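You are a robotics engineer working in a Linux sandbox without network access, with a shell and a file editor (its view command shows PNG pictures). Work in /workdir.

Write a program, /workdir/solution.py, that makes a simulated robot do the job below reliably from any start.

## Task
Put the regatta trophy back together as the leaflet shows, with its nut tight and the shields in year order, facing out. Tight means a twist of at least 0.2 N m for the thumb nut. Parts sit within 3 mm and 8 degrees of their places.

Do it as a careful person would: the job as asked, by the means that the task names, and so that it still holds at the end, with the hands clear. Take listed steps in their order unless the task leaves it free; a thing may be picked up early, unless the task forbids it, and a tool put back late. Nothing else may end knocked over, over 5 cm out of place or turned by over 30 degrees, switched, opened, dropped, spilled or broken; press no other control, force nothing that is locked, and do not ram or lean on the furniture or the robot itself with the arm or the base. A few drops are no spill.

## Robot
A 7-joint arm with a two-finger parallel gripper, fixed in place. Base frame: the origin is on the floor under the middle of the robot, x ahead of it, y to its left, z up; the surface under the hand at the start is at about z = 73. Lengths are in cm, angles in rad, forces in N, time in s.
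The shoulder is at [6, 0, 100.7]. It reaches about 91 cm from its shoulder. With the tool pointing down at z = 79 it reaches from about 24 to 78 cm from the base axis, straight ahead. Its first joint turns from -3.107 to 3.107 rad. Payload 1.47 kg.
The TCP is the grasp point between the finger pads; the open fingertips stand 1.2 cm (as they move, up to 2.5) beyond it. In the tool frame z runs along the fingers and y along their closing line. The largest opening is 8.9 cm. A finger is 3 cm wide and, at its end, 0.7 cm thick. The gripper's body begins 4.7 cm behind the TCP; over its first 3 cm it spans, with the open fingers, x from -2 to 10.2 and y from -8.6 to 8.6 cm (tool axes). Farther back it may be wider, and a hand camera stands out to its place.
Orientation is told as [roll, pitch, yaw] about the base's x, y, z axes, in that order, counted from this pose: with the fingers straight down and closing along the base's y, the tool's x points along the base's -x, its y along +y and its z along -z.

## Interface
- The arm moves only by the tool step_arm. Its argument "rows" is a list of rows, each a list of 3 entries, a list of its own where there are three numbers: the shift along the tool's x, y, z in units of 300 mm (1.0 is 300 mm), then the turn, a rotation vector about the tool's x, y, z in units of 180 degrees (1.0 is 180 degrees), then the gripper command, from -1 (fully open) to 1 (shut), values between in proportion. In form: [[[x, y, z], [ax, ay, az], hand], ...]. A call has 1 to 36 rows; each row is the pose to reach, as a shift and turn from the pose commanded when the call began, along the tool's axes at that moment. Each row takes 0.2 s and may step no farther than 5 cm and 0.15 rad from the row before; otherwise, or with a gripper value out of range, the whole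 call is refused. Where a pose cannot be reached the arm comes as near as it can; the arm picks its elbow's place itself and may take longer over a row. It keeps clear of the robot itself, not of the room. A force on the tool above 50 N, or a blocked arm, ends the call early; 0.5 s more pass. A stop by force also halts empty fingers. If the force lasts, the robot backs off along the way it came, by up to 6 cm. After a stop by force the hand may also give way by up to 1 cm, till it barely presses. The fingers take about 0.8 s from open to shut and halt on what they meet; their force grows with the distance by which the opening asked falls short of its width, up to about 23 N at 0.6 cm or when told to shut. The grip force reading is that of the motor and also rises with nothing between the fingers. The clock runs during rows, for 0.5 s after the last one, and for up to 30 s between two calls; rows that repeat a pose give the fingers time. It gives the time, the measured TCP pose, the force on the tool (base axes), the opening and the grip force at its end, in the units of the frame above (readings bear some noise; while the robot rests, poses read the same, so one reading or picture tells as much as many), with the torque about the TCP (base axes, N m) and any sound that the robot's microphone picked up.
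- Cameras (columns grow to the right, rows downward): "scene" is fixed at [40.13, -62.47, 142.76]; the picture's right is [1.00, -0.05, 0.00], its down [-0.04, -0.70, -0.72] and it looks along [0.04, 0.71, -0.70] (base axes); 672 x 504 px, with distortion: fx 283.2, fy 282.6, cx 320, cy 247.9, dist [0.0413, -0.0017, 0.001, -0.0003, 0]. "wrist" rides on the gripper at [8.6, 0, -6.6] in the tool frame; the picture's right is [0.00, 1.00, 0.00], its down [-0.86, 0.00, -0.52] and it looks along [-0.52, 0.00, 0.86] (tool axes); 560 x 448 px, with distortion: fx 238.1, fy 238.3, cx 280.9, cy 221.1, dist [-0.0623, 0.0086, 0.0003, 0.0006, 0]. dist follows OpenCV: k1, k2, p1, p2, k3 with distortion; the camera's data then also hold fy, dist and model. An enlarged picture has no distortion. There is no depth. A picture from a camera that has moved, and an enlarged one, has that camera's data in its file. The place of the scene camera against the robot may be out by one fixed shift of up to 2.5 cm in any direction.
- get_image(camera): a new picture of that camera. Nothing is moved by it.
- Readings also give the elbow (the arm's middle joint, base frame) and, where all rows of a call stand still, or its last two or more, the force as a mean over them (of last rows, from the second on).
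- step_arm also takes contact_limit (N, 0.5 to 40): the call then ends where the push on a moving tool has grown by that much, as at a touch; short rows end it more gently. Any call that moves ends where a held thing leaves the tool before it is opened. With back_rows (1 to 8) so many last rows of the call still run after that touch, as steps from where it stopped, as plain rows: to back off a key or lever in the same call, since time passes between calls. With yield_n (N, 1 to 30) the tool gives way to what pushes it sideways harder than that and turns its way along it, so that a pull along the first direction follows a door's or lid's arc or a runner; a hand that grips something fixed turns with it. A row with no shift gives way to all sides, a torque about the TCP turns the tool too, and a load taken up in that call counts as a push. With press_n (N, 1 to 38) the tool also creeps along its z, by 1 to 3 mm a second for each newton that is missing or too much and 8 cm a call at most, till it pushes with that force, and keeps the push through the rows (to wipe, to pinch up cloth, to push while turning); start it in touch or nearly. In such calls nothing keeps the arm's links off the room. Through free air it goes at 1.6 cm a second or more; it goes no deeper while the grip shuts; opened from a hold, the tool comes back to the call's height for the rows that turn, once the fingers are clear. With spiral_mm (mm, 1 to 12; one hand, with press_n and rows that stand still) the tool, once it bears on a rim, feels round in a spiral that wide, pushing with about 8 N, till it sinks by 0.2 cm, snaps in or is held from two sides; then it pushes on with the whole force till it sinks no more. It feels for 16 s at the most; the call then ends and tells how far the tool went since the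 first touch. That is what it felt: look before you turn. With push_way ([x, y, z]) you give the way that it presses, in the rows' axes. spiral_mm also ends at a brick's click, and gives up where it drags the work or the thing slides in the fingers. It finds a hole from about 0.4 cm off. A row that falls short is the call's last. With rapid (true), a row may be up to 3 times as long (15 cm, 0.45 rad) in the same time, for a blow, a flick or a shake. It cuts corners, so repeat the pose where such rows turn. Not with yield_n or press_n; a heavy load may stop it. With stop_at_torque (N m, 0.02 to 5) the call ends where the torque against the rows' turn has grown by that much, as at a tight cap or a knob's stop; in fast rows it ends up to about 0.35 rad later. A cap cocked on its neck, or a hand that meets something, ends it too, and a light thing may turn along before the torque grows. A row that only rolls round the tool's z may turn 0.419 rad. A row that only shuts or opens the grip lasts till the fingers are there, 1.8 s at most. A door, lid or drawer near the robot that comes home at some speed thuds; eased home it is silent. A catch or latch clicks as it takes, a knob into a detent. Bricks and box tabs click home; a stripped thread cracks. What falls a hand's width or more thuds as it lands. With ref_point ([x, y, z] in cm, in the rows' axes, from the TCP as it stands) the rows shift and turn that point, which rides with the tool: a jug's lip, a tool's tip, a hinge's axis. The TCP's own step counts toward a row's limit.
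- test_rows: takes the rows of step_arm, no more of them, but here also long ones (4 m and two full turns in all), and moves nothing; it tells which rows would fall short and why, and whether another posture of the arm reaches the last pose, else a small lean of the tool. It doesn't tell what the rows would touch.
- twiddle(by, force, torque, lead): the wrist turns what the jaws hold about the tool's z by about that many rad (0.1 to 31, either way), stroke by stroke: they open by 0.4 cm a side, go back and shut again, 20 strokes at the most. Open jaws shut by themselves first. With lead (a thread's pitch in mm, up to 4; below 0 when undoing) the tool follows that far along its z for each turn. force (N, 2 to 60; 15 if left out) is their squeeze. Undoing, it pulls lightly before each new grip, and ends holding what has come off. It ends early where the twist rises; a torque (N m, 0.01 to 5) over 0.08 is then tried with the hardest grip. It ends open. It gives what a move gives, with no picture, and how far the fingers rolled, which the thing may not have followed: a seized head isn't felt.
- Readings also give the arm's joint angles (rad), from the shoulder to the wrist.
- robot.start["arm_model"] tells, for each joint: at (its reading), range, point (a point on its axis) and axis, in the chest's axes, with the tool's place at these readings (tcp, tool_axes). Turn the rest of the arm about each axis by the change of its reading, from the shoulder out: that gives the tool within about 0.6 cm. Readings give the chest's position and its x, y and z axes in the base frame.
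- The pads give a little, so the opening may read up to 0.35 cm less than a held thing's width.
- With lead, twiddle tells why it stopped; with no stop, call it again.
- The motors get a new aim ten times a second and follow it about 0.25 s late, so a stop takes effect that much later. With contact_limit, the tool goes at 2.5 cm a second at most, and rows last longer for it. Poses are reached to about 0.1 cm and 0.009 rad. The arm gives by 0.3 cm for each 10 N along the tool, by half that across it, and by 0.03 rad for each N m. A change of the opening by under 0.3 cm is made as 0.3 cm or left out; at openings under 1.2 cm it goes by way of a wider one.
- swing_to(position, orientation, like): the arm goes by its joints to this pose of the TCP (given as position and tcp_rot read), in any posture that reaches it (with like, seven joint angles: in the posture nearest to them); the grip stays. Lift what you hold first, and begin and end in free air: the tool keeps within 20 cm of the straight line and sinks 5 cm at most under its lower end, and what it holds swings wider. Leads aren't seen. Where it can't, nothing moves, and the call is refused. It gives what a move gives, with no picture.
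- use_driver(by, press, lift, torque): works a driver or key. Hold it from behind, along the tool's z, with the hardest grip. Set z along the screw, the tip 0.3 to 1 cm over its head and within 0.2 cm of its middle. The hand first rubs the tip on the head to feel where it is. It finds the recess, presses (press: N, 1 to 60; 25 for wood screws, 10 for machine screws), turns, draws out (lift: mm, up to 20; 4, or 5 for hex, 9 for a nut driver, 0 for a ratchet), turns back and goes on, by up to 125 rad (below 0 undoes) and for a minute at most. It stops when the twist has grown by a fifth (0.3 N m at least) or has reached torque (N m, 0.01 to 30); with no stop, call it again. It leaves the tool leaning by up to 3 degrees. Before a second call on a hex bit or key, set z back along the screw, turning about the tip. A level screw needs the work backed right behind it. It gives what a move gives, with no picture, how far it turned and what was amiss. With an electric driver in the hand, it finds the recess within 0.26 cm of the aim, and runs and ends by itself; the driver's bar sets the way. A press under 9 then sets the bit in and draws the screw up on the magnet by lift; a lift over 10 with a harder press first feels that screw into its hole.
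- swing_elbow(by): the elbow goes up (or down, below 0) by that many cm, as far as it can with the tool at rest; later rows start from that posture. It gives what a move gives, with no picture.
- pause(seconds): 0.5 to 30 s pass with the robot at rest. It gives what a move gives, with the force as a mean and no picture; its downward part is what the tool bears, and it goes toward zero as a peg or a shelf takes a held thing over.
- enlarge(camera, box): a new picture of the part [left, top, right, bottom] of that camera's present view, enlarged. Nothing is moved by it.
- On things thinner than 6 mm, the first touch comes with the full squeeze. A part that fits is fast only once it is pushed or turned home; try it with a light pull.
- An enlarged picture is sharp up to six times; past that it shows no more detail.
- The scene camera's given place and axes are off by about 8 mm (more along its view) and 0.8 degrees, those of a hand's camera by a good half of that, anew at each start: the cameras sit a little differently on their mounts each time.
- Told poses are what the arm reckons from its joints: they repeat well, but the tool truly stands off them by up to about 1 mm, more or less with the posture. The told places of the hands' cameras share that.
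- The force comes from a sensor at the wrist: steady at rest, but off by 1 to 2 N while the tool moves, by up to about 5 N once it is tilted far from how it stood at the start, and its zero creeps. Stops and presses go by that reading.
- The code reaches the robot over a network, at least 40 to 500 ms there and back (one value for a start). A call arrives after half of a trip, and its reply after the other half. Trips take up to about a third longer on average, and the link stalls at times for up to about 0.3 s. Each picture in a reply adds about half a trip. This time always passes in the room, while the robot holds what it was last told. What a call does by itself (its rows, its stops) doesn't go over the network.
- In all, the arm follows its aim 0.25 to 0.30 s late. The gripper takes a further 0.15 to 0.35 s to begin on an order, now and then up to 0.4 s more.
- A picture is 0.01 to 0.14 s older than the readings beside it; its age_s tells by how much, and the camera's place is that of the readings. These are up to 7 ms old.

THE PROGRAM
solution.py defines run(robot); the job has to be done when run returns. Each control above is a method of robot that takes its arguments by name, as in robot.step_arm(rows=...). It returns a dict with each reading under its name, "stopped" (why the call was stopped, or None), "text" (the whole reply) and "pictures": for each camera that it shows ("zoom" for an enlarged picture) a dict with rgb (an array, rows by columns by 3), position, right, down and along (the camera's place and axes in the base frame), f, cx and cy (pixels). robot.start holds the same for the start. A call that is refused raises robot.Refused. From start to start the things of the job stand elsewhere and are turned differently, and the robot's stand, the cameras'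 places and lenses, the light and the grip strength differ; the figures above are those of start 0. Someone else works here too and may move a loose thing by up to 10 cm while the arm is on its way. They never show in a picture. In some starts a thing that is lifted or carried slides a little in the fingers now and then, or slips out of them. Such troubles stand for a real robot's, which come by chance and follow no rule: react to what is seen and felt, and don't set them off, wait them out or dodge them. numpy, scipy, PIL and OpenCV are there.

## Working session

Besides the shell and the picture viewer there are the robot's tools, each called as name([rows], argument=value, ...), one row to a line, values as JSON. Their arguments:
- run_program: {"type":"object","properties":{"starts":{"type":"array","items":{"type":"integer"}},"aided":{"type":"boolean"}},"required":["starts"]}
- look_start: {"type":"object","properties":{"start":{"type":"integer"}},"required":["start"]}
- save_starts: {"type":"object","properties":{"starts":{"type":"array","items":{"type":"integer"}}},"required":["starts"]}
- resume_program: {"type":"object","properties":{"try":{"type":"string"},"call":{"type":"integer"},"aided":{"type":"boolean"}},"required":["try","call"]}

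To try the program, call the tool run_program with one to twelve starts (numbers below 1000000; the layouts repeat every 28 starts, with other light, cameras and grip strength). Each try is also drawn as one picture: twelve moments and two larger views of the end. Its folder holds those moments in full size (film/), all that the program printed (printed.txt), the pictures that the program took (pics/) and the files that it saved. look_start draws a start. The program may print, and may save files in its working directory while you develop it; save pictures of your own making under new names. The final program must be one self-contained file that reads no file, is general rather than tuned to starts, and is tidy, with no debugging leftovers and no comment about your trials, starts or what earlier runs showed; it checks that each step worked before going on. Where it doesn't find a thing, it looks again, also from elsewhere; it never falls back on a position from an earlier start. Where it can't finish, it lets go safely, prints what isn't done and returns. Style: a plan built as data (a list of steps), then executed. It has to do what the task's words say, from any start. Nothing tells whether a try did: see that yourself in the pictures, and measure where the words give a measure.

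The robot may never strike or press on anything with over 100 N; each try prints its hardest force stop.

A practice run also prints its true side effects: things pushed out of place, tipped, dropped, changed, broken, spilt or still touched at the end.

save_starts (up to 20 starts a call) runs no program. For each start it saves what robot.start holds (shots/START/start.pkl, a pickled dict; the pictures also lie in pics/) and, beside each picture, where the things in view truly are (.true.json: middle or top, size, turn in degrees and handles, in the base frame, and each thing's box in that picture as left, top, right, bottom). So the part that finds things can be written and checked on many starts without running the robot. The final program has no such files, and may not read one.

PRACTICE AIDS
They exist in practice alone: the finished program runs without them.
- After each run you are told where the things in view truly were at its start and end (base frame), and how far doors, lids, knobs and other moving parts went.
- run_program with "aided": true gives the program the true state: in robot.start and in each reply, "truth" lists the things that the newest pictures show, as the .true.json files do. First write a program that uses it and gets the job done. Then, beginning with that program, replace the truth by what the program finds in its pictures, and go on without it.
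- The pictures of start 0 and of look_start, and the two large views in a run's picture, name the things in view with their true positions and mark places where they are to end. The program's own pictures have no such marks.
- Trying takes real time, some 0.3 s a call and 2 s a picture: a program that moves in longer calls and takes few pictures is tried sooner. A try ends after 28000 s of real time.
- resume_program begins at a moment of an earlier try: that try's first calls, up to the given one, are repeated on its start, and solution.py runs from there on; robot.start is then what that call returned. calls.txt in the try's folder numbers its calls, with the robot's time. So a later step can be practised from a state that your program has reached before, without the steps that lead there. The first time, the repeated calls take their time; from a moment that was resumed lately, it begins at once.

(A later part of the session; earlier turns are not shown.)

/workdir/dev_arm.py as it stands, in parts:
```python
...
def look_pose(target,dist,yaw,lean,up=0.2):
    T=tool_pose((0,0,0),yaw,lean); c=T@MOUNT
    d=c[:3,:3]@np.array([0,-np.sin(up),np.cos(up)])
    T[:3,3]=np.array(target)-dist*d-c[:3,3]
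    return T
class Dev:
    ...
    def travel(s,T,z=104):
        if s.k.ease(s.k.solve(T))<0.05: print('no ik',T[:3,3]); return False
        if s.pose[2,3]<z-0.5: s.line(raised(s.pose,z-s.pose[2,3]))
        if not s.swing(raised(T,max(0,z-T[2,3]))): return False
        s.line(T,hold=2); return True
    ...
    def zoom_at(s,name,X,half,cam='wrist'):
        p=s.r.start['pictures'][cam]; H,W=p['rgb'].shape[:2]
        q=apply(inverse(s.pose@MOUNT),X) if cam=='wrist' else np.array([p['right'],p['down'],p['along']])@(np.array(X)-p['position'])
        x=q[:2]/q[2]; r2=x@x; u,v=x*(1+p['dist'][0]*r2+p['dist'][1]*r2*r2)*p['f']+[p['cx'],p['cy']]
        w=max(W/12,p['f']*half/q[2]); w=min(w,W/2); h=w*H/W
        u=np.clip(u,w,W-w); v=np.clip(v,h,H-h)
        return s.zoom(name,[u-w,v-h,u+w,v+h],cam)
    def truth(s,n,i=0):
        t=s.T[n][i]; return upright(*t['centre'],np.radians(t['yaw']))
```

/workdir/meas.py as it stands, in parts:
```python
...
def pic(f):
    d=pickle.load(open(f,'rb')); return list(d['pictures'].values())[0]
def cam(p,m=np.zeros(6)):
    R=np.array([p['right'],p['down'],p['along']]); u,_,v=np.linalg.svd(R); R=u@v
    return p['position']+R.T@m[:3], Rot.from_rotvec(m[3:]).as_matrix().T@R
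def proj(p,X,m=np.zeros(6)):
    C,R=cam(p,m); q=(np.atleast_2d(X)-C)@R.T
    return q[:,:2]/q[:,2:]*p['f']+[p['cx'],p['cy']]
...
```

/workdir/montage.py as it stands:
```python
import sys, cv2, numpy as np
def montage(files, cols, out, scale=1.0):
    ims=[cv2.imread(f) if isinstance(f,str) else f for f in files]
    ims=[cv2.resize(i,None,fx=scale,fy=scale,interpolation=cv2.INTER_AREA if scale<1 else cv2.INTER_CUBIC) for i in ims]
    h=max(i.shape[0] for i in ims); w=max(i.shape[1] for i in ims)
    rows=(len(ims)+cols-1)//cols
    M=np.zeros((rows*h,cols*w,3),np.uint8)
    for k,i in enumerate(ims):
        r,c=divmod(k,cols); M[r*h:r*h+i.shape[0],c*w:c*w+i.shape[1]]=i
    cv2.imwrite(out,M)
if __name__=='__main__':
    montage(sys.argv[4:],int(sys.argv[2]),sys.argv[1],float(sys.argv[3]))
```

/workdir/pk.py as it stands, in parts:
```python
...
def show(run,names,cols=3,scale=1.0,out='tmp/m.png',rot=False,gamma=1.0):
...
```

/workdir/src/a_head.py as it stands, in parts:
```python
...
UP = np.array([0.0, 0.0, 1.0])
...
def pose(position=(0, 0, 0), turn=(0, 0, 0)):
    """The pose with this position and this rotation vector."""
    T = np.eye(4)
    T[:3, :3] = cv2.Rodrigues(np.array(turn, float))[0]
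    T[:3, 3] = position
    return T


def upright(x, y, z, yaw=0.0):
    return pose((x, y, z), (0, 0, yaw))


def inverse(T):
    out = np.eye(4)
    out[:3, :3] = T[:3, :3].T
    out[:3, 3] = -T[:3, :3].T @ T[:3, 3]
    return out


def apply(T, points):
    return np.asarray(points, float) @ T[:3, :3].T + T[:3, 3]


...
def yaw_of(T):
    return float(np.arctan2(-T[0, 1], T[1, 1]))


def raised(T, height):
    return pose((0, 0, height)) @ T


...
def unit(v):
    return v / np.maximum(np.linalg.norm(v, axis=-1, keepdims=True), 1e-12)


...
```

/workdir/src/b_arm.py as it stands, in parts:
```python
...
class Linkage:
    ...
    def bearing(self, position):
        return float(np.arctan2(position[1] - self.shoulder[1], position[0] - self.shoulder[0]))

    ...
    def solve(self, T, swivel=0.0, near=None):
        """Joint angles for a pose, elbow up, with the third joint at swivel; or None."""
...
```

View /workdir/tmp/m.png

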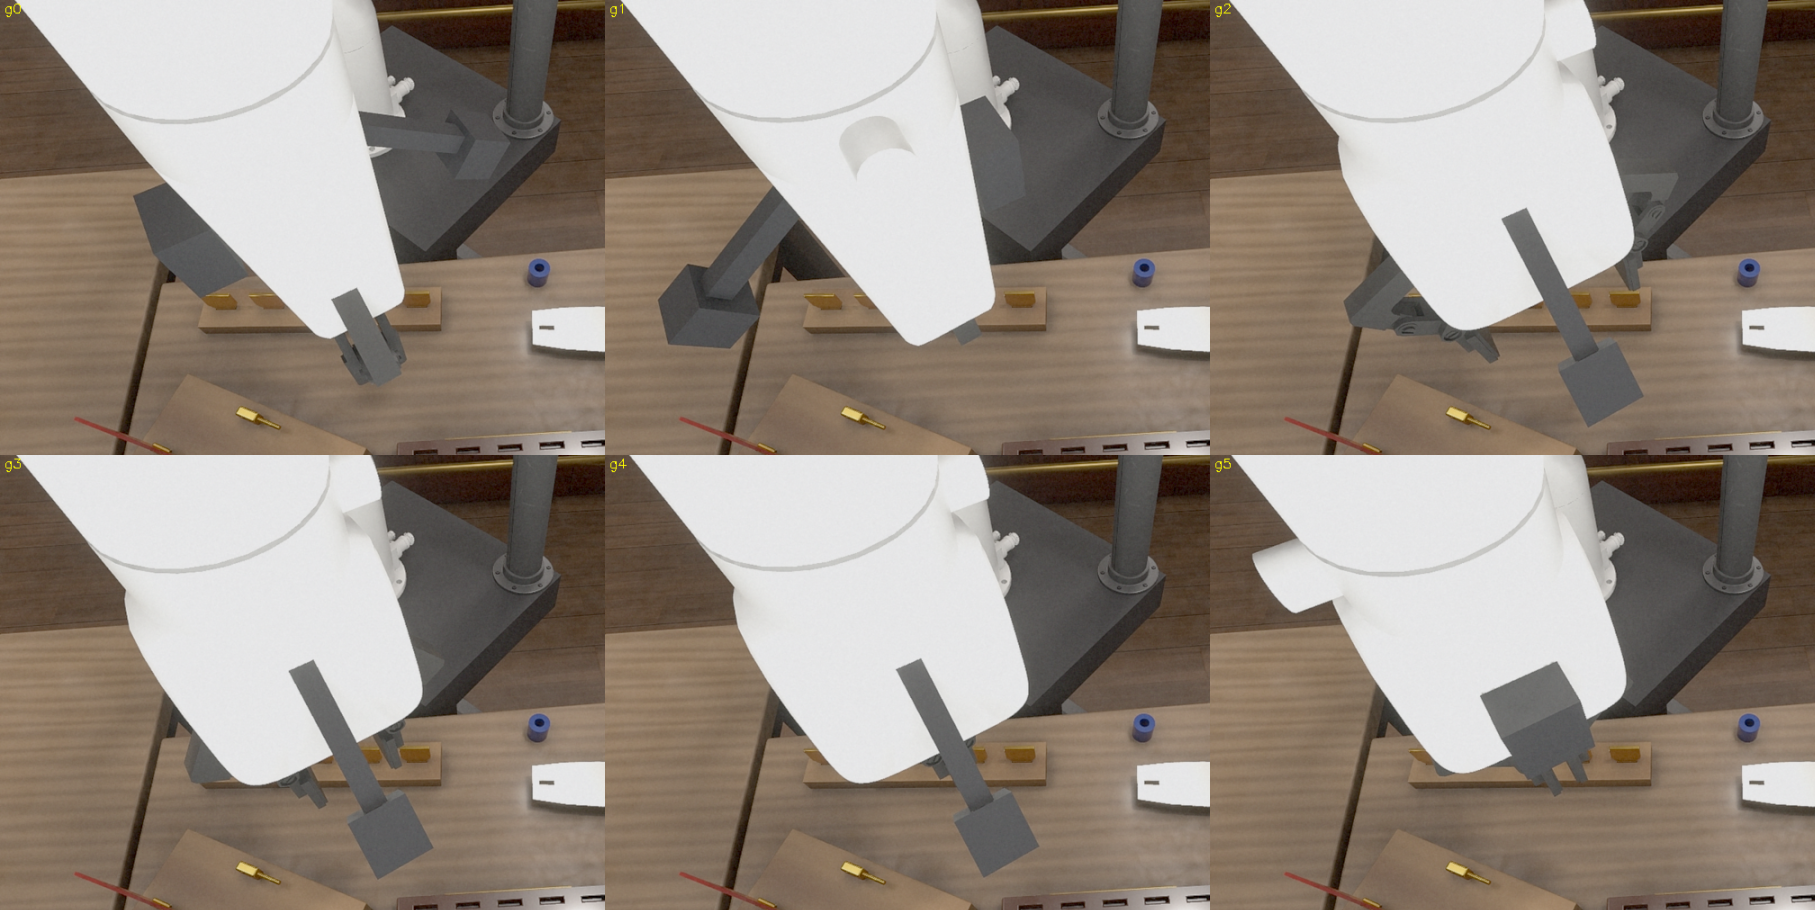

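View /workdir/tmp/m2.png

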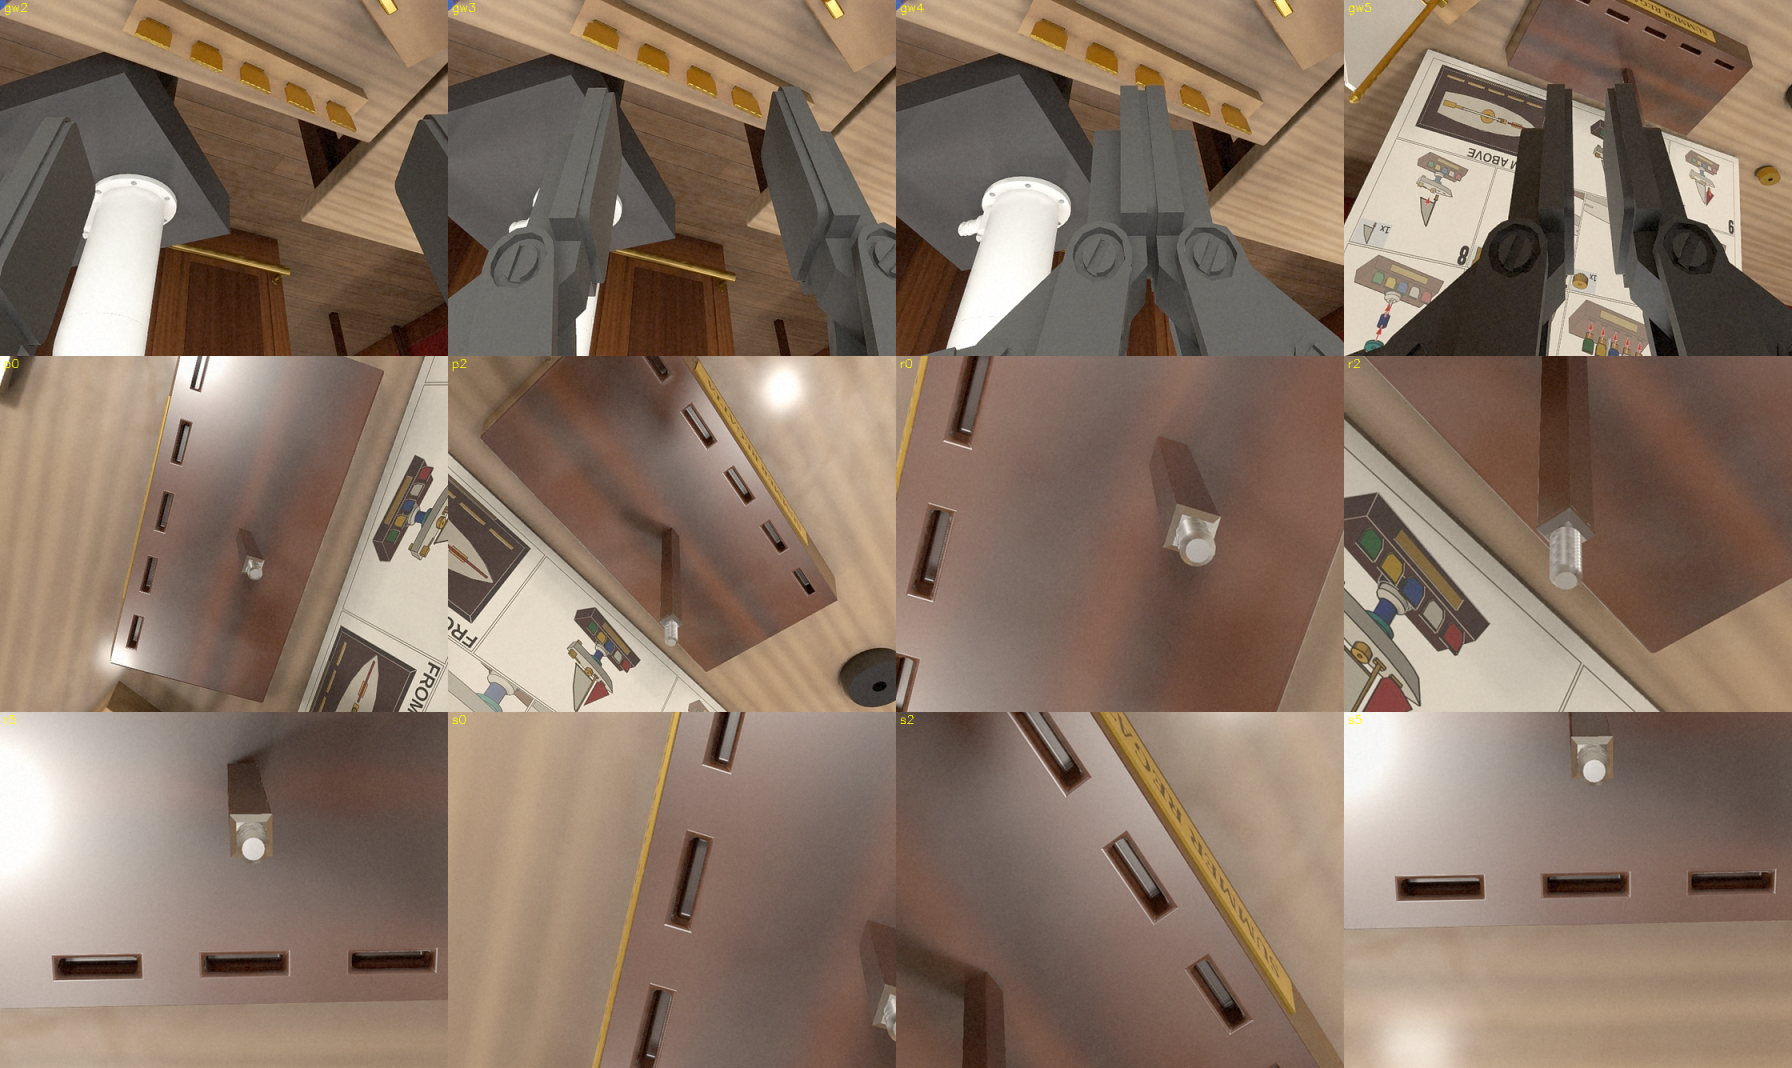

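```bash
cd /workdir; cat > src/c_shape.py <<'E'

# ---------------------------------------------------------------- shapes

def box(x, y, z):
    """Corners of a box; each argument is a range, or half of a width about zero."""
    x, y, z = [r if np.ndim(r) else (-r, r) for r in (x, y, z)]
    return np.array([(a, b, c) for a in x for b in y for c in z], float)


def circle(radius, z, count=48):
    a = (np.arange(count) + 0.5) * 2 * np.pi / count
    return np.c_[radius * np.cos(a), radius * np.sin(a), np.full(count, z)]


def turned(*profile, count=48):
    """A solid of revolution about z through these (radius, height) pairs."""
    return np.vstack([circle(radius, z, count) for radius, z in profile])


def plate(outline, half_thickness):
    """A plate in the x-z plane."""
    return np.array([(x, y, z) for x, z in outline for y in (-half_thickness, half_thickness)], float)


def oblong(x, y, half_x, half_y, z):
    return np.array([(x + a * half_x, y + b * half_y, z) for a, b in ((-1, -1), (1, -1), (1, 1), (-1, 1))])


class Shape:
    """Convex solids and closed lines drawn on them, with points along all their edges."""

    def __init__(self, solids, marks=(), spacing=0.25):
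        self.corners = [np.array(points, float) for points in solids]
        self.planes, edges = [], []
        for points in self.corners:
            hull = ConvexHull(points)
            self.planes.append(np.unique(hull.equations.round(5), axis=0))
            normals = hull.equations[:, :3]
            for i, (face, beside) in enumerate(zip(hull.simplices, hull.neighbors)):
                for k, j in enumerate(beside):
                    bend = normals[i] @ normals[j]
                    if j > i and bend < 0.9998:
                        a, b = points[np.delete(face, k)]
                        edges.append((a, b, normals[i], normals[j], bend < 0.93))
        for loop, normal in marks:
            edges += [(a, b, normal, normal, True) for a, b in zip(loop, np.roll(loop, -1, axis=0))]
        rows = []
        for a, b, first, second, sharp in edges:
            length = np.linalg.norm(b - a)
            count = max(1, round(length / spacing))
            rows += [np.r_[a + (b - a) * (k + 0.5) / count, (b - a) / length, first, second, sharp,
                           length / count / spacing] for k in range(count)]
        rows = np.array(rows)
        self.points, self.along, self.first, self.second = np.split(rows[:, :12], 4, axis=1)
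        self.sharp, self.share = rows[:, 12] > 0, np.minimum(rows[:, 13], 1.0)
        self.spacing = spacing

    def hides(self, points, eye, margin=-0.02):
        """Which of these points lie behind the shape as seen from the eye (shape's frame)."""
        hidden = np.zeros(len(points), bool)
        for planes in self.planes:
            start = points @ planes[:, :3].T + planes[:, 3] - margin
            rate = (eye - points) @ planes[:, :3].T
            rate[np.abs(rate) < 1e-9] = 1e-9
            enter = np.where(rate < 0, -start / rate, 0.0).max(axis=1)
            leave = np.where(rate > 0, -start / rate, 1.0).min(axis=1)
            hidden |= np.maximum(enter, 0.0) < np.minimum(leave, 1.0)
        return hidden

    def seen_from(self, eye):
        """Indices of the edge points that show from the eye (shape's frame)."""
        sight = unit(eye - self.points)
        a, b = (sight * self.first).sum(1), (sight * self.second).sum(1)
        index = np.flatnonzero(np.where(self.sharp, np.maximum(a, b) > 0.02, a * b < 0))
        return index[~self.hides(self.points[index], eye)]

    def distance(self, points):
        """A lower bound of the points' distance to the shape (shape's frame)."""
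        return min((points @ planes[:, :3].T + planes[:, 3]).max(axis=1).min() for planes in self.planes)

E
cat > src/e_view.py <<'E'

# ---------------------------------------------------------------- pictures

class View:
    """A picture with its camera, and the shapes known to stand in the way of the sight."""

    def __init__(self, picture, screens=()):
        self.rgb = np.ascontiguousarray(picture["rgb"])
        self.tone = cv2.GaussianBlur(np.log(self.rgb.astype(np.float32) + 25), (0, 0), 0.8)
        self.focal = np.array([picture["f"], picture.get("fy", picture["f"])])
        self.centre = np.array([picture["cx"], picture["cy"]])
        self.dist = picture.get("dist")
        self.told = np.eye(4)
        axes = np.array([picture["right"], picture["down"], picture["along"]]).T
        self.told[:3, :3] = Rotation.from_matrix(axes).as_matrix()
        self.told[:3, 3] = picture["position"]
        self.camera = self.told
        self.screens = list(screens)

    @property
    def eye(self):
        return self.camera[:3, 3]

    def project(self, points, camera=None):
        q = apply(inverse(self.camera if camera is None else camera), points)
        flat = q[..., :2] / np.maximum(q[..., 2:], 0.3 * np.abs(q[..., :2]).max(-1, keepdims=True) + 1e-6)
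        if self.dist is not None:
            r2 = (flat ** 2).sum(-1, keepdims=True)
            flat = flat * (1 + self.dist[0] * r2 + self.dist[1] * r2 ** 2)
        return flat * self.focal + self.centre

    def shows(self, points, border=3):
        """Which of these points are in the picture with nothing known before them."""
        pixels = self.project(points)
        free = ((pixels >= border) & (pixels <= np.array(self.rgb.shape[1::-1]) - 1 - border)).all(1)
        for shape, T, margin in self.screens:
            back = inverse(T)
            free[free] = ~shape.hides(apply(back, points[free]), apply(back, self.eye), margin)
        return free

    def pixel_size(self, point):
        return float(np.linalg.norm(np.asarray(point) - self.eye) / self.focal[0])

    def read(self, image, pixels):
        pixels = pixels.astype(np.float32)
        return cv2.remap(image, pixels[..., 0], pixels[..., 1], cv2.INTER_LINEAR,
                         borderMode=cv2.BORDER_REPLICATE)

    def colours(self, points):
        """The colours at those of the points that show."""
        points = points[self.shows(points)]
        if not len(points):
            return np.zeros((0, 3))
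        return self.read(self.rgb, self.project(points)[None])[0].astype(float)

    def outline(self, shape, T):
        """The shape's edge points that show, with their pixels and their normals in the picture."""
        index = shape.seen_from(apply(inverse(T), self.eye))
        index = index[self.shows(apply(T, shape.points[index]))]
        pixels = self.project(apply(T, shape.points[index]))
        along = self.project(apply(T, shape.points[index] + 0.01 * shape.along[index])) - pixels
        return index, pixels, unit(along)[:, ::-1] * (1, -1)

    def edges_near(self, pixels, normals, reach):
        """For each pixel, how far along its normal the likeliest edge lies, and how clear it is."""
        offsets = np.arange(-int(2 * reach) - 2, int(2 * reach) + 2.1, 0.5)
        sideways = normals[:, ::-1] * (1, -1)
        line = pixels[:, None] + offsets[None, :, None] * normals[:, None]
        profile = sum(self.read(self.tone, line + s * sideways[:, None]) for s in (-2, 0, 2)) / 3
        slope = np.linalg.norm(profile[:, 4:] - profile[:, :-4], axis=2) / 2
        offsets = offsets[2:-2]
        before, here, after = slope[:, :-2], slope[:, 1:-1], slope[:, 2:]
        strength = here ** 2 / (here ** 2 + EDGE ** 2)
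        merit = ((here >= before) & (here > after)) * strength * here ** 0.25 \
            * np.exp(-0.5 * (offsets[1:-1] / reach) ** 2)
        rows, best = np.arange(len(pixels)), merit.argmax(1)
        a, b, c = before[rows, best], here[rows, best], after[rows, best]
        fine = 0.25 * (a - c) / np.minimum(a - 2 * b + c, -1e-9)
        return offsets[1:-1][best] + np.clip(fine, -0.25, 0.25), strength[rows, best] * (merit[rows, best] > 0)


EDGE = 0.03


def fit(sights, place, slack, reaches=(5, 3, 2, 1.5, 1.5)):
    """Lays model edges on picture edges.

    sights is a list of (view, shape).  place(x, k) gives the poses of the camera and of the
    shape of sight k for the unknowns x, and slack is how far each unknown may stray from 0.
    Gives the unknowns and, for each sight, the share of its edges that were found.
    """
    slack = np.array(slack, float)
    x, support = np.zeros(len(slack)), [0.0] * len(sights)
    for reach in reaches:
        normal, pull = np.diag(1 / slack ** 2), -x / slack ** 2
        for k, (view, shape) in enumerate(sights):
            view.camera, T = place(x, k)
            index, pixels, normals = view.outline(shape, T)
            if len(index) < 4:
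                support[k] = 0.0
                continue
            offset, clear = view.edges_near(pixels, normals, reach)
            J = np.empty((len(index), len(x)))
            for j, nudge in enumerate(np.eye(len(x)) * 1e-4):
                camera, moved = place(x + nudge, k)
                shift = view.project(apply(moved, shape.points[index]), camera) - pixels
                J[:, j] = (shift * normals).sum(1) / 1e-4
            share = shape.share[index]
            weight = share * clear / (1 + (offset / reach) ** 2) ** 2 / (4 + reach ** 2)
            normal += J.T @ (J * weight[:, None])
            pull += J.T @ (weight * offset)
            support[k] = float((share * clear * np.exp(-0.5 * (offset / 1.5) ** 2)).sum() / share.sum())
        x = x + np.linalg.solve(normal, pull)
    for k, (view, _) in enumerate(sights):
        view.camera = place(x, k)[0]
    return x, support

E
cat > lib.py <<'E'
import glob, pickle, os, time
for f in sorted(glob.glob('/workdir/src/[a-h]_*.py')): exec(compile(open(f).read(),f,'exec'))
from montage import montage
np.set_printoptions(precision=3,suppress=True,linewidth=170)
def load(f): return pickle.load(open(f,'rb'))
def vw(f):
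    d=load(f); v=View(list(d['pictures'].values())[0]); v.rep=d; return v
def draw(v,items,scale=1.0,gamma=0.75):
    im=((v.rgb[...,::-1]/255.)**gamma*255).astype(np.uint8)
    im=cv2.resize(im,None,fx=scale,fy=scale,interpolation=cv2.INTER_CUBIC)
    for shape,T in items:
        idx,px,n=v.outline(shape,T)
        if not len(idx): continue
        off,cl=v.edges_near(px,n,1.5)
        for p,o,c in zip(px,off,cl):
            q=(p+0.5)*scale-0.5
            cv2.circle(im,(int(round(q[0]*16)),int(round(q[1]*16))),12,(0,255,0) if abs(o)<1.5 and c>0.4 else (255,0,255),-1,cv2.LINE_AA,4)
    return im
E
cat > t1.py <<'E'
from lib import *
r='runs/007_start24/'
# triangulate the stud's top and features by hand first
from meas import pic,proj
def W3(P,x): return apply(upright(x[0],x[1],73,x[2]),P)
def un(x,y,col,row): return ((x-448*col)/0.8,(y-356*row)/0.8)
obs=[('r0',un(1197,551,2,1),'top'),('r2',un(1566,580,3,1),'top'),('r5',un(253,849,0,2),'top'),('p0',un(255,573,0,1),'top'),
('r5',un(97,966,0,2),1),('r5',un(245,964,0,2),0),('r5',un(392,962,0,2),-1),
('p0',un(182,442,0,1),-1),('p0',un(164,512,0,1),0),('p0',un(149,575,0,1),1),('p0',un(135,632,0,1),2),
('p2',un(697,425,1,1),1),('p2',un(738,485,1,1),0),('p2',un(774,536,1,1),-1),('p2',un(804,581,1,1),-2),('p2',un(670,527,1,1),'foot')]
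pics={n:pic(r+n+'.pkl') for n,_,_ in obs}
def res(x):
    m=x[3:9]; h,sy,sp,ry,rz=x[9:14]; out=[]
    for n,uv,w in obs:
        P=(0,ry,rz) if w=='top' else (0,ry,h) if w=='foot' else ((-w if n=='r5' else w)*sp,sy,h)
        out.append(proj(pics[n],W3(P,x),m)[0]-uv)
    return np.r_[np.ravel(out),m[:3]/0.5,m[3:]/0.008,(x[0]-32.3)/0.05,(x[1]-47.9)/0.05]
for flip in (0,):
    s=least_squares(res,np.r_[32.3,47.9,np.radians(-47),np.zeros(6),3.4,-4.5,4.2,0,14.5],loss='soft_l1'); print(s.x,s.fun)
E
python3 t1.py
```

```text
[32.284 47.917 -0.821 -0.6    0.279 -0.012 -0.001  0.003  0.009  3.124 -4.713  4.426  0.735 15.069] [-0.596 -0.192 -0.221  0.067  0.491 -0.278  0.005  1.32  -0.147  0.469 -0.901 -0.275 -0.326 -1.021 -0.203  1.228  0.959  0.184  0.302  0.063  0.076  0.634  2.734 -0.695
  1.715 -0.727  0.005  0.131  0.198  0.136  0.751  7.318 -1.2    0.559 -0.024 -0.166  0.351  1.071 -0.312  0.338]
```

```bash
cd /workdir; cat >> lib.py <<'E'
from scipy.spatial import cKDTree
def dimfit(views,build,dims,dslack,place,slack,reaches=(8,5,3,2,1.5,1.5,1,1),x0=None):
    """views list; build(dims dict)->Shape ; place(x,k)->camera,T"""
    keys=[k for k in dims if dslack.get(k,0)>0]; d0=np.array([dims[k] for k in keys]); n=len(slack)
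    sl=np.r_[slack,[dslack[k] for k in keys]]; x=np.zeros(len(sl))
    if x0 is not None: x[:n]=x0
    mk=lambda x:build({**dims,**dict(zip(keys,d0+x[n:]))})
    for reach in reaches:
        S=mk(x); D=[]
        for j in range(len(keys)):
            e=x.copy(); e[n+j]+=1e-3; S2=mk(e); i=cKDTree(S2.points).query(S.points)[1]; d=(S2.points[i]-S.points)/1e-3; d[np.linalg.norm(d,axis=1)>5]=0; D.append(d)
        N=np.diag(1/sl**2); b=-x/sl**2; sup=[]; rms=[]
        for k,v in enumerate(views):
            v.camera,T=place(x[:n],k); idx,px,nr=v.outline(S,T)
            if len(idx)<4: sup.append(0); continue
            off,cl=v.edges_near(px,nr,reach); J=np.zeros((len(idx),len(x)))
            for j in range(n):
                e=x[:n].copy(); e[j]+=1e-4; c,T2=place(e,k); J[:,j]=((v.project(apply(T2,S.points[idx]),c)-px)*nr).sum(1)/1e-4
            for j in range(len(keys)): J[:,n+j]=((v.project(apply(T,S.points[idx]+1e-3*D[j][idx]))-px)*nr).sum(1)/1e-3
            w=S.share[idx]*cl/(1+(off/reach)**2)**2/(1+reach**2)
            N+=J.T@(J*w[:,None]); b+=J.T@(w*off); sup.append((cl*np.exp(-0.5*(off/1.5)**2)).mean())
        x=x+np.linalg.solve(N,b)
    sd=np.sqrt(np.diag(np.linalg.inv(N)))
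    print(' '.join(f'{k}={d0[j]+x[n+j]:.3f}({sd[n+j]:.3f})' for j,k in enumerate(keys))); print('support',np.round(sup,2))
    return x[:n],mk(x)
E
cat > t1.py <<'E'
from lib import *
r='runs/007_start24/'
names=[f'{c}{i}' for i in range(9) for c in 'prs']
views=[vw(r+n+'.pkl') for n in names]
def build(d):
    h=d['h']; ry=d['ry']; o=np.array([0,ry,0]); w=d['rw']
    solids=[np.vstack([oblong(0,0,11.8,6.3,0),oblong(0,0,d['tx'],d['ty'],h)]),
      np.vstack([oblong(0,ry,w,w,h),oblong(0,ry,w,w,d['z1']),oblong(0,ry,d['w2'],d['w2'],d['z2'])]),
      turned((d['sr'],d['z2']),(d['sr'],d['z3']),(d['sr2'],d['z4']),count=24)+o]
    marks=[(oblong(i*d['sp'],d['sy'],d['sx'],d['sw'],h),UP) for i in range(-2,3)]
    return Shape(solids,marks,0.15)
dims=dict(h=3.2,ry=0.7,rw=0.4,tx=11.2,ty=5.7,z1=13.4,w2=0.3,z2=13.6,sr=0.3,z3=14.9,sr2=0.22,z4=15.0,sp=4.2,sy=-4.55,sx=1.25,sw=0.35)
m0=np.array([-0.6,0.279,-0.012,-0.001,0.003,0.009])
def place(x,k):
    e=x[9+6*(k//3):15+6*(k//3)]
    return views[k].told@pose(m0[:3]+x[3:6]+e[:3],m0[3:]+x[6:9]+e[3:]),upright(32.3+x[0],47.9+x[1],73,np.radians(-47)+x[2])
slack=np.r_[0.3,0.3,0.03,[0.5]*3,[0.01]*3,np.tile([0.01]*3+[0.0003]*3,9)]
x,S=dimfit(views,build,dims,{k:0.3 for k in dims},place,slack,reaches=(12,8,5,5,3,3,2,2,1.5,1.5,1,1))
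print(x[:3],m0+x[3:9]); print(x[9:].reshape(-1,6)*[1,1,1,1000,1000,1000])
montage([draw(views[k],[(S,place(x,k)[1])]) for k in (0,1,2,6,7,8,15,16,25)],3,'tmp/m.png')
E
python3 t1.py
```

```text
h=3.526(0.020) ry=0.741(0.002) rw=0.402(0.001) tx=11.553(0.006) ty=5.861(0.003) z1=13.399(0.021) w2=0.294(0.002) z2=13.667(0.020) sr=0.311(0.001) z3=14.805(0.021) sr2=0.208(0.002) z4=14.970(0.020) sp=4.324(0.003) sy=-4.607(0.003) sx=1.276(0.003) sw=0.277(0.001)
support [0.85 0.8  0.79 0.81 0.82 0.78 0.86 0.86 0.77 0.83 0.73 0.82 0.78 0.89 0.84 0.77 0.81 0.79 0.79 0.82 0.82 0.85 0.77 0.78 0.87 0.83 0.84]
[-0.026  0.025  0.   ] [-0.605  0.094  0.278 -0.008  0.003  0.01 ]
[[ 0.003 -0.001  0.001  0.046  0.227  0.246]
 [ 0.004  0.005 -0.021 -0.195 -0.041 -0.179]
 [ 0.005  0.003 -0.025 -0.062  0.187  0.278]
 [-0.009 -0.004  0.016  0.093 -0.202  0.009]
 [-0.007 -0.004  0.01   0.243 -0.492 -0.022]
 [-0.005 -0.009 -0.002  0.012  0.019 -0.211]
 [ 0.009  0.016 -0.004 -0.329  0.326 -0.152]
 [-0.001 -0.004  0.02   0.227 -0.186  0.073]
 [ 0.    -0.002  0.006 -0.042  0.163 -0.042]]
```

View /workdir/tmp/m.png

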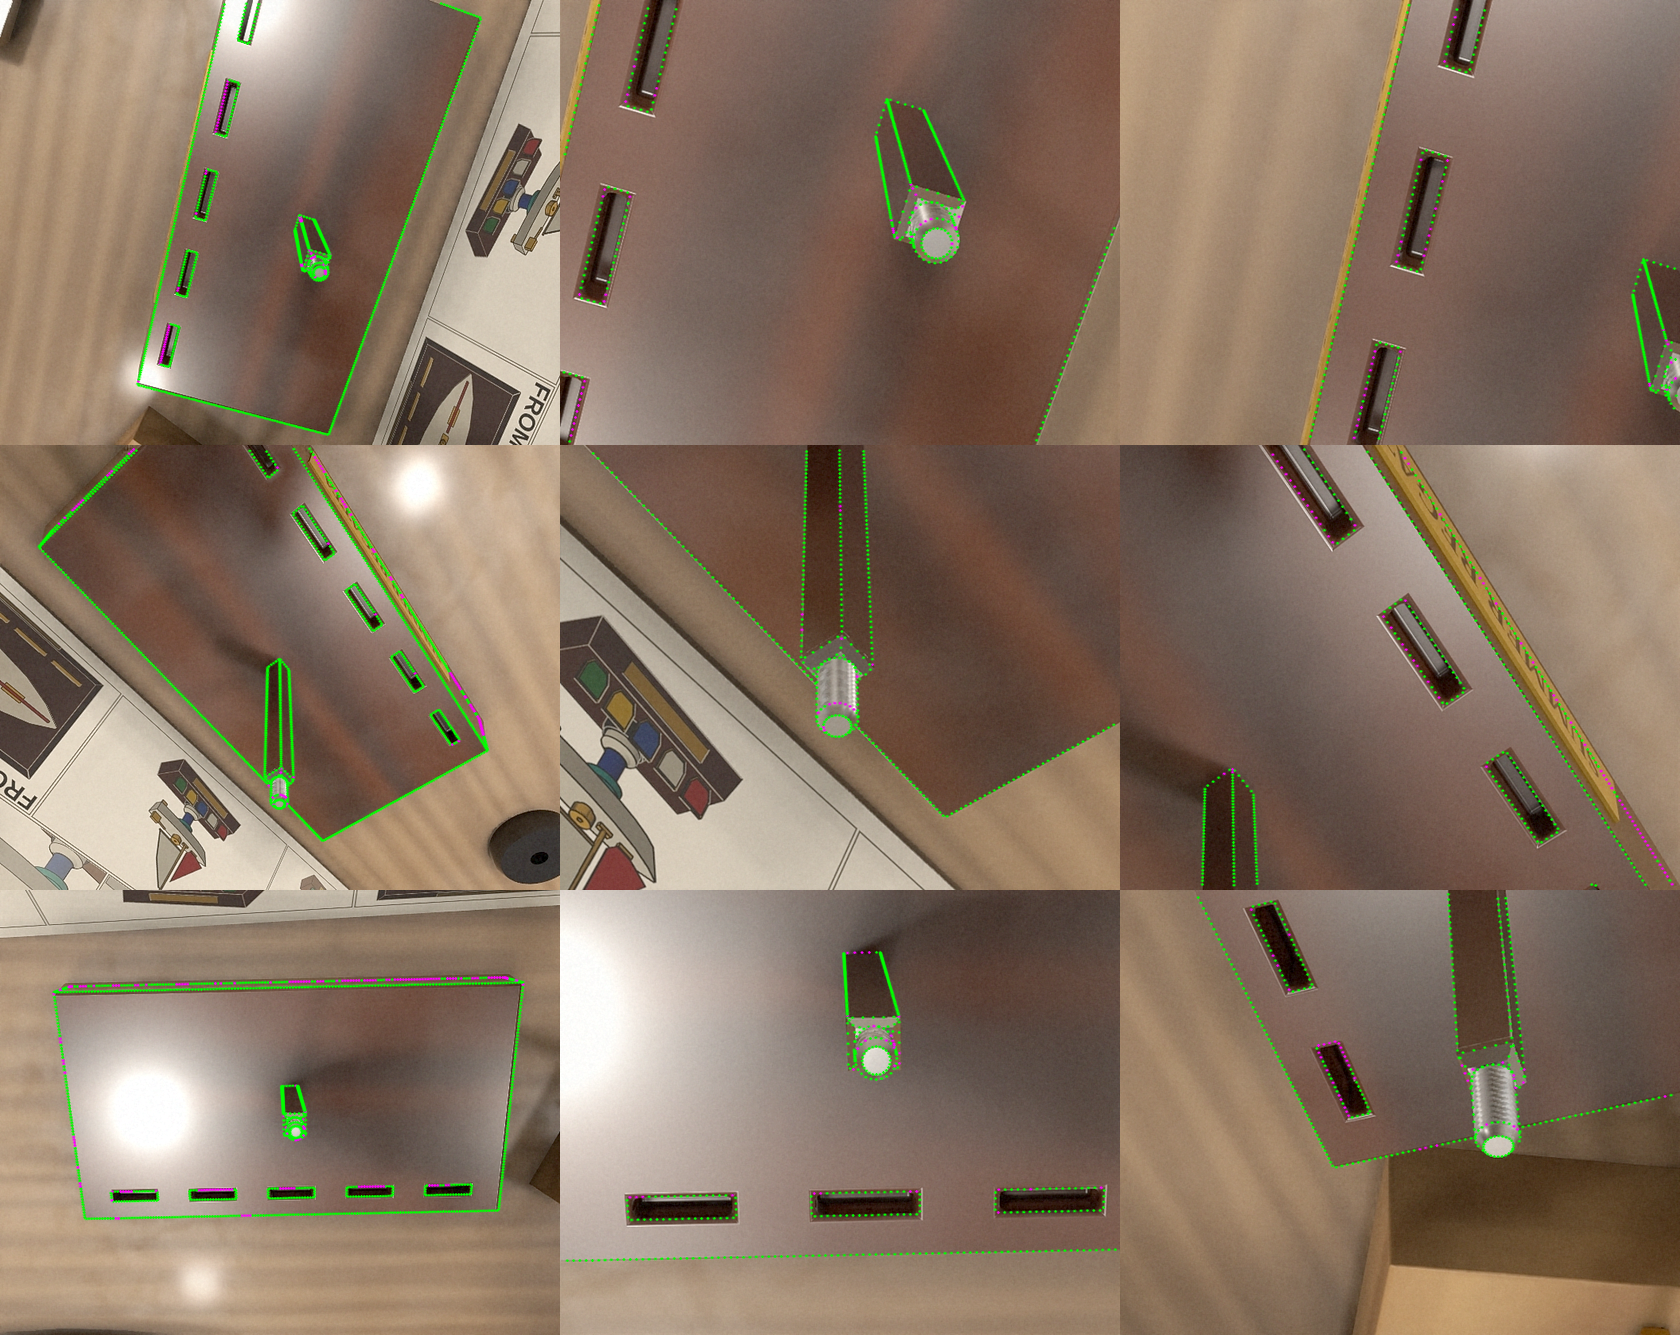

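```bash
cd /workdir; cat >> t1.py <<'E'
print('--- fixed scale')
dims=dict(h=3.4,ry=0.72,rw=0.39,tx=11.2,ty=5.7,z1=13.0,w2=0.29,z2=13.25,sr=0.3,z3=14.35,sr2=0.2,z4=14.5,sp=4.2,sy=-4.5,sx=1.25,sw=0.35)
m0=np.array([-0.605,0.094,0.278+0.9,-0.008,0.003,0.01])
ds={k:0.3 for k in dims}; ds['z4']=0; ds['sp']=0
slack=np.r_[0.3,0.3,0.03,[0.5]*3,[0.01]*3,np.tile([0.05]*3+[0.001]*3,9)]
x,S=dimfit(views,build,dims,ds,place,slack,reaches=(12,8,5,5,3,3,2,2,1.5,1.5,1,1))
print(x[:3],m0+x[3:9]); print(x[9:].reshape(-1,6)*[1,1,1,1000,1000,1000])
montage([draw(views[k],[(S,place(x,k)[1])]) for k in (6,8,12,15,24,18)],3,'tmp/m.png')
E
sed -i 's/^x,S=dimfit(views,build,dims,{k:0.3.*$//; s/^print(x\[:3\],m0+x\[3:9\]); print(x\[9:\].reshape(-1,6)\*\[1,1,1,1000,1000,1000\])$/try: print(x[:3],m0+x[3:9]); print(x[9:].reshape(-1,6)*[1,1,1,1000,1000,1000])\nexcept NameError: pass/; s/^montage.*(0,1,2,6.*$//' t1.py; python3 t1.py
```

```text
--- fixed scale
h=3.570(0.011) ry=0.720(0.003) rw=0.388(0.001) tx=11.241(0.005) ty=5.704(0.002) z1=13.228(0.012) w2=0.290(0.300) z2=13.243(0.025) sr=0.301(0.002) z3=14.356(0.040) sr2=0.266(0.003) sy=-4.496(0.002) sx=1.237(0.003) sw=0.274(0.001)
support [0.85 0.76 0.8  0.84 0.76 0.84 0.88 0.79 0.88 0.83 0.54 0.69 0.88 0.84 0.79 0.87 0.78 0.75 0.87 0.68 0.71 0.86 0.76 0.86 0.83 0.74 0.82]
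[-0.017  0.01  -0.002] [-0.569  0.009  1.021 -0.006  0.002  0.012]
[[-0.018 -0.011  0.044 -0.162  0.619  0.452]
 [-0.002  0.021 -0.069 -0.011 -0.746 -0.755]
 [-0.006 -0.007 -0.065 -0.076  0.048  0.783]
 [ 0.011  0.029  0.027  1.354 -0.347 -0.178]
 [ 0.004 -0.01   0.065  0.08  -0.594 -0.202]
 [ 0.012 -0.007  0.075  0.365  0.053 -0.617]
 [-0.001  0.001 -0.127 -1.021  0.602 -0.194]
 [ 0.    -0.042  0.036 -0.517  0.319  0.469]
 [-0.001  0.024  0.012  0.01   0.041  0.258]]
```

View /workdir/tmp/m.png

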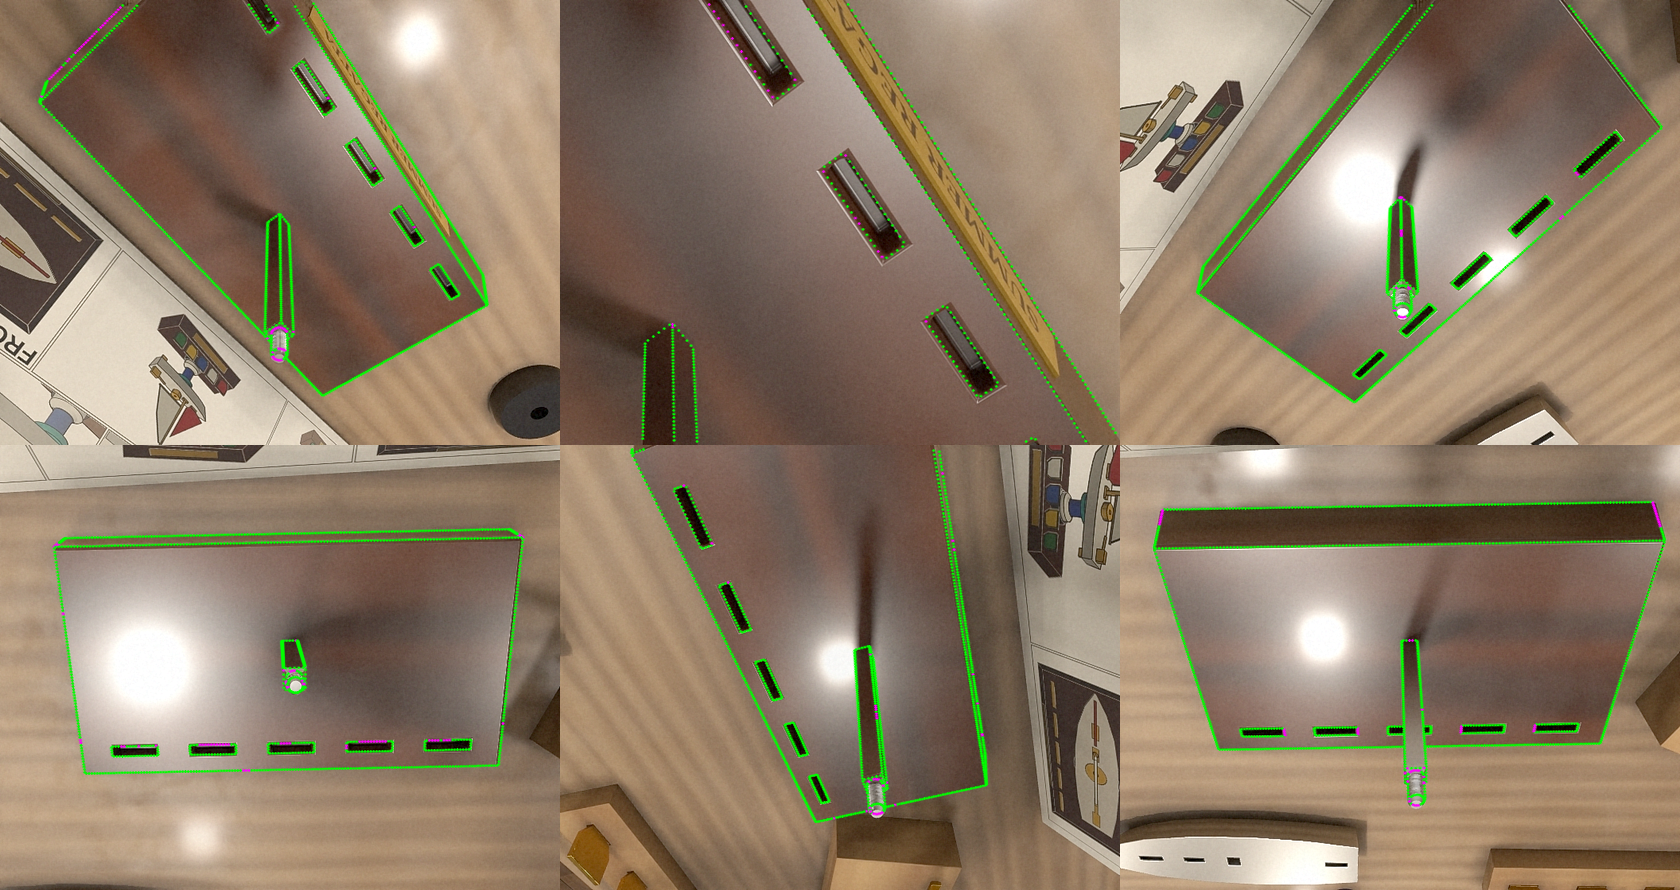

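```bash
cd /workdir; cat > t1.py <<'E'
from lib import *
r='runs/007_start24/'
names=[f'{c}{i}' for i in range(9) for c in 'prs']
views=[vw(r+n+'.pkl') for n in names]
def build(d):
    h=d['h']; ry=d['ry']; o=np.array([0,ry,0]); w=d['rw']
    solids=[np.vstack([oblong(0,0,d['bx'],d['by'],0),oblong(0,0,d['tx'],d['ty'],h)]),
      np.vstack([oblong(0,ry,w,w,h),oblong(0,ry,w,w,d['z1']),oblong(0,ry,d['w2'],d['w2'],d['z2'])]),
      turned((d['sr'],d['z2']),(d['sr'],d['z3']),(d['sr2'],d['z4']),count=24)+o]
    marks=[(oblong(i*d['sp'],d['sy'],d['sx'],d['sw'],h),UP) for i in range(-2,3)]
    return Shape(solids,marks,0.15)
dims=dict(bx=11.8,by=6.3,h=3.6,ry=0.72,rw=0.39,tx=11.22,ty=5.7,z1=13.2,w2=0.29,z2=13.45,sr=0.3,z3=14.55,sr2=0.2,z4=14.7,sp=4.2,sy=-4.5,sx=1.25,sw=0.35)
m0=np.array([-0.569,0.009,1.021,-0.006,0.002,0.012])
f0=[v.focal.copy() for v in views]
for fs in (1e-6,0.02):
  def place(x,k):
    e=x[10+6*(k//3):16+6*(k//3)]
    C=views[k].told@pose(m0[:3]+x[3:6]+e[:3],m0[3:]+x[6:9]+e[3:])
    views[k].focal=f0[k]*(1+x[9])
    return C,upright(32.3+x[0],47.9+x[1],73,np.radians(-47)+x[2])
  ds={k:0.2 for k in dims}; ds['sp']=0
  slack=np.r_[0.3,0.3,0.03,[0.5]*3,[0.01]*3,fs,np.tile([0.03]*3+[0.001]*3,9)]
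  x,S=dimfit(views,build,dims,ds,place,slack,reaches=(5,3,3,2,2,1.5,1.5,1,1))
  print(x[:3],m0+x[3:9],x[9]*100); print(x[10:].reshape(-1,6)*[1,1,1,1000,1000,1000])
E
python3 t1.py
```

```text
bx=11.814(0.012) by=6.284(0.004) h=3.454(0.018) ry=0.710(0.002) rw=0.389(0.001) tx=11.218(0.006) ty=5.697(0.003) z1=13.061(0.020) w2=0.286(0.002) z2=13.314(0.020) sr=0.302(0.001) z3=14.421(0.021) sr2=0.202(0.002) z4=14.582(0.021) sy=-4.514(0.003) sx=1.240(0.002) sw=0.358(0.001)
support [0.86 0.83 0.83 0.84 0.82 0.82 0.9  0.82 0.89 0.81 0.76 0.82 0.87 0.84 0.83 0.84 0.83 0.83 0.86 0.79 0.79 0.88 0.84 0.88 0.8  0.84 0.86]
[-0.019  0.033  0.001] [-0.604 -0.105  1.165 -0.007  0.004  0.009] 1.1635491314692568e-08
[[-0.008  0.006  0.017  0.146  0.784  0.388]
 [ 0.015  0.001 -0.055 -0.629 -0.377  0.252]
 [-0.    -0.014 -0.039 -0.629  0.11   0.442]
 [-0.009  0.016 -0.01  -0.2    0.062 -0.223]
 [-0.003 -0.004  0.056  0.335 -0.886  0.146]
 [-0.004 -0.028  0.055 -0.361 -0.229 -0.482]
 [-0.01   0.012 -0.075  0.611  0.83  -0.281]
 [ 0.009  0.027  0.025  0.748 -0.017 -0.219]
 [ 0.011 -0.016  0.026 -0.034 -0.255 -0.056]]
bx=11.815(0.012) by=6.283(0.004) h=3.457(0.019) ry=0.710(0.002) rw=0.389(0.001) tx=11.218(0.006) ty=5.697(0.003) z1=13.065(0.021) w2=0.286(0.002) z2=13.319(0.021) sr=0.302(0.001) z3=14.426(0.021) sr2=0.202(0.002) z4=14.587(0.021) sy=-4.514(0.003) sx=1.239(0.002) sw=0.357(0.001)
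support [0.86 0.83 0.83 0.84 0.82 0.82 0.9  0.82 0.9  0.81 0.76 0.82 0.87 0.84 0.83 0.84 0.83 0.83 0.86 0.79 0.8  0.88 0.84 0.87 0.8  0.84 0.86]
[-0.018  0.033  0.001] [-0.604 -0.1    1.133 -0.007  0.004  0.009] 0.11559543991409278
[[-0.008  0.006  0.015  0.153  0.766  0.397]
 [ 0.016  0.001 -0.054 -0.662 -0.422  0.255]
 [-0.001 -0.014 -0.04  -0.639  0.141  0.383]
 [-0.009  0.016 -0.008 -0.165  0.044 -0.202]
 [-0.002 -0.005  0.058  0.283 -0.922  0.123]
 [-0.005 -0.028  0.053 -0.326 -0.179 -0.479]
 [-0.01   0.011 -0.073  0.603  0.837 -0.278]
 [ 0.009  0.028  0.026  0.815  0.008 -0.251]
 [ 0.011 -0.017  0.024 -0.074 -0.251  0.022]]
```

```bash
cd /workdir; cat src/a_head.py src/b_arm.py dev_arm.py > solution.py; cat >> solution.py <<'E'
def run(robot):
    a=Dev(robot)
    a.line(raised(a.pose,4))
    def series(name,c,y0,views,half,extra=()):
        i=0
        for yaw,lean,dist in views:
            T=look_pose(c,dist,y0+yaw,lean)
            if not a.travel(T): continue
            a.zoom_at(f'{name}{i}',c,half)
            for j,(X,h) in enumerate(extra): a.zoom_at(f'{name}{i}_{j}',X,h)
            i+=1
    H=a.truth('boat hull')
    series('hull',H[:3,3],yaw_of(H),[(0,0.3,24),(1.57,-0.4,24),(3.14,0,24),(4.71,-0.3,24),(4.71,0.3,22),(0.7,-0.4,24)],12,[(apply(H,[-3,0,1.3]),5)])
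    for n in ('round tier','bell foot','column','sea disc','thumb nut'):
        c=a.truth(n)[:3,3]; b=a.k.bearing(c)
        series(n.split()[-1],c,b,[(0.5,-0.55,20),(1.57,0.3,17),(-1.57,0,17)],4)
    S=a.truth('year shield',3)
    series('strip',S[:3,3],yaw_of(S),[(0,0.3,26),(3.14,0,26),(4.71,-0.3,28),(4.71,0.3,26),(0.7,-0.3,24),(4.0,-0.4,24)],16,[(S[:3,3],3)])
    M=a.truth('mainsail'); J=a.truth('jib sail'); R=a.truth('rudder')
    c=(M[:3,3]+J[:3,3]+R[:3,3])/3
    series('block',c,yaw_of(M),[(0,0.3,34),(3.14,0,34),(4.71,-0.2,36),(1.2,-0.5,32),(0.6,-0.4,32),(2.5,-0.3,32),(3.9,-0.3,34)],15,[(M[:3,3]+[0,0,1],9),(J[:3,3],7),(R[:3,3]+[0,0,2],3.5)])
    print(a.T)
E
```

```text
(no output)
```

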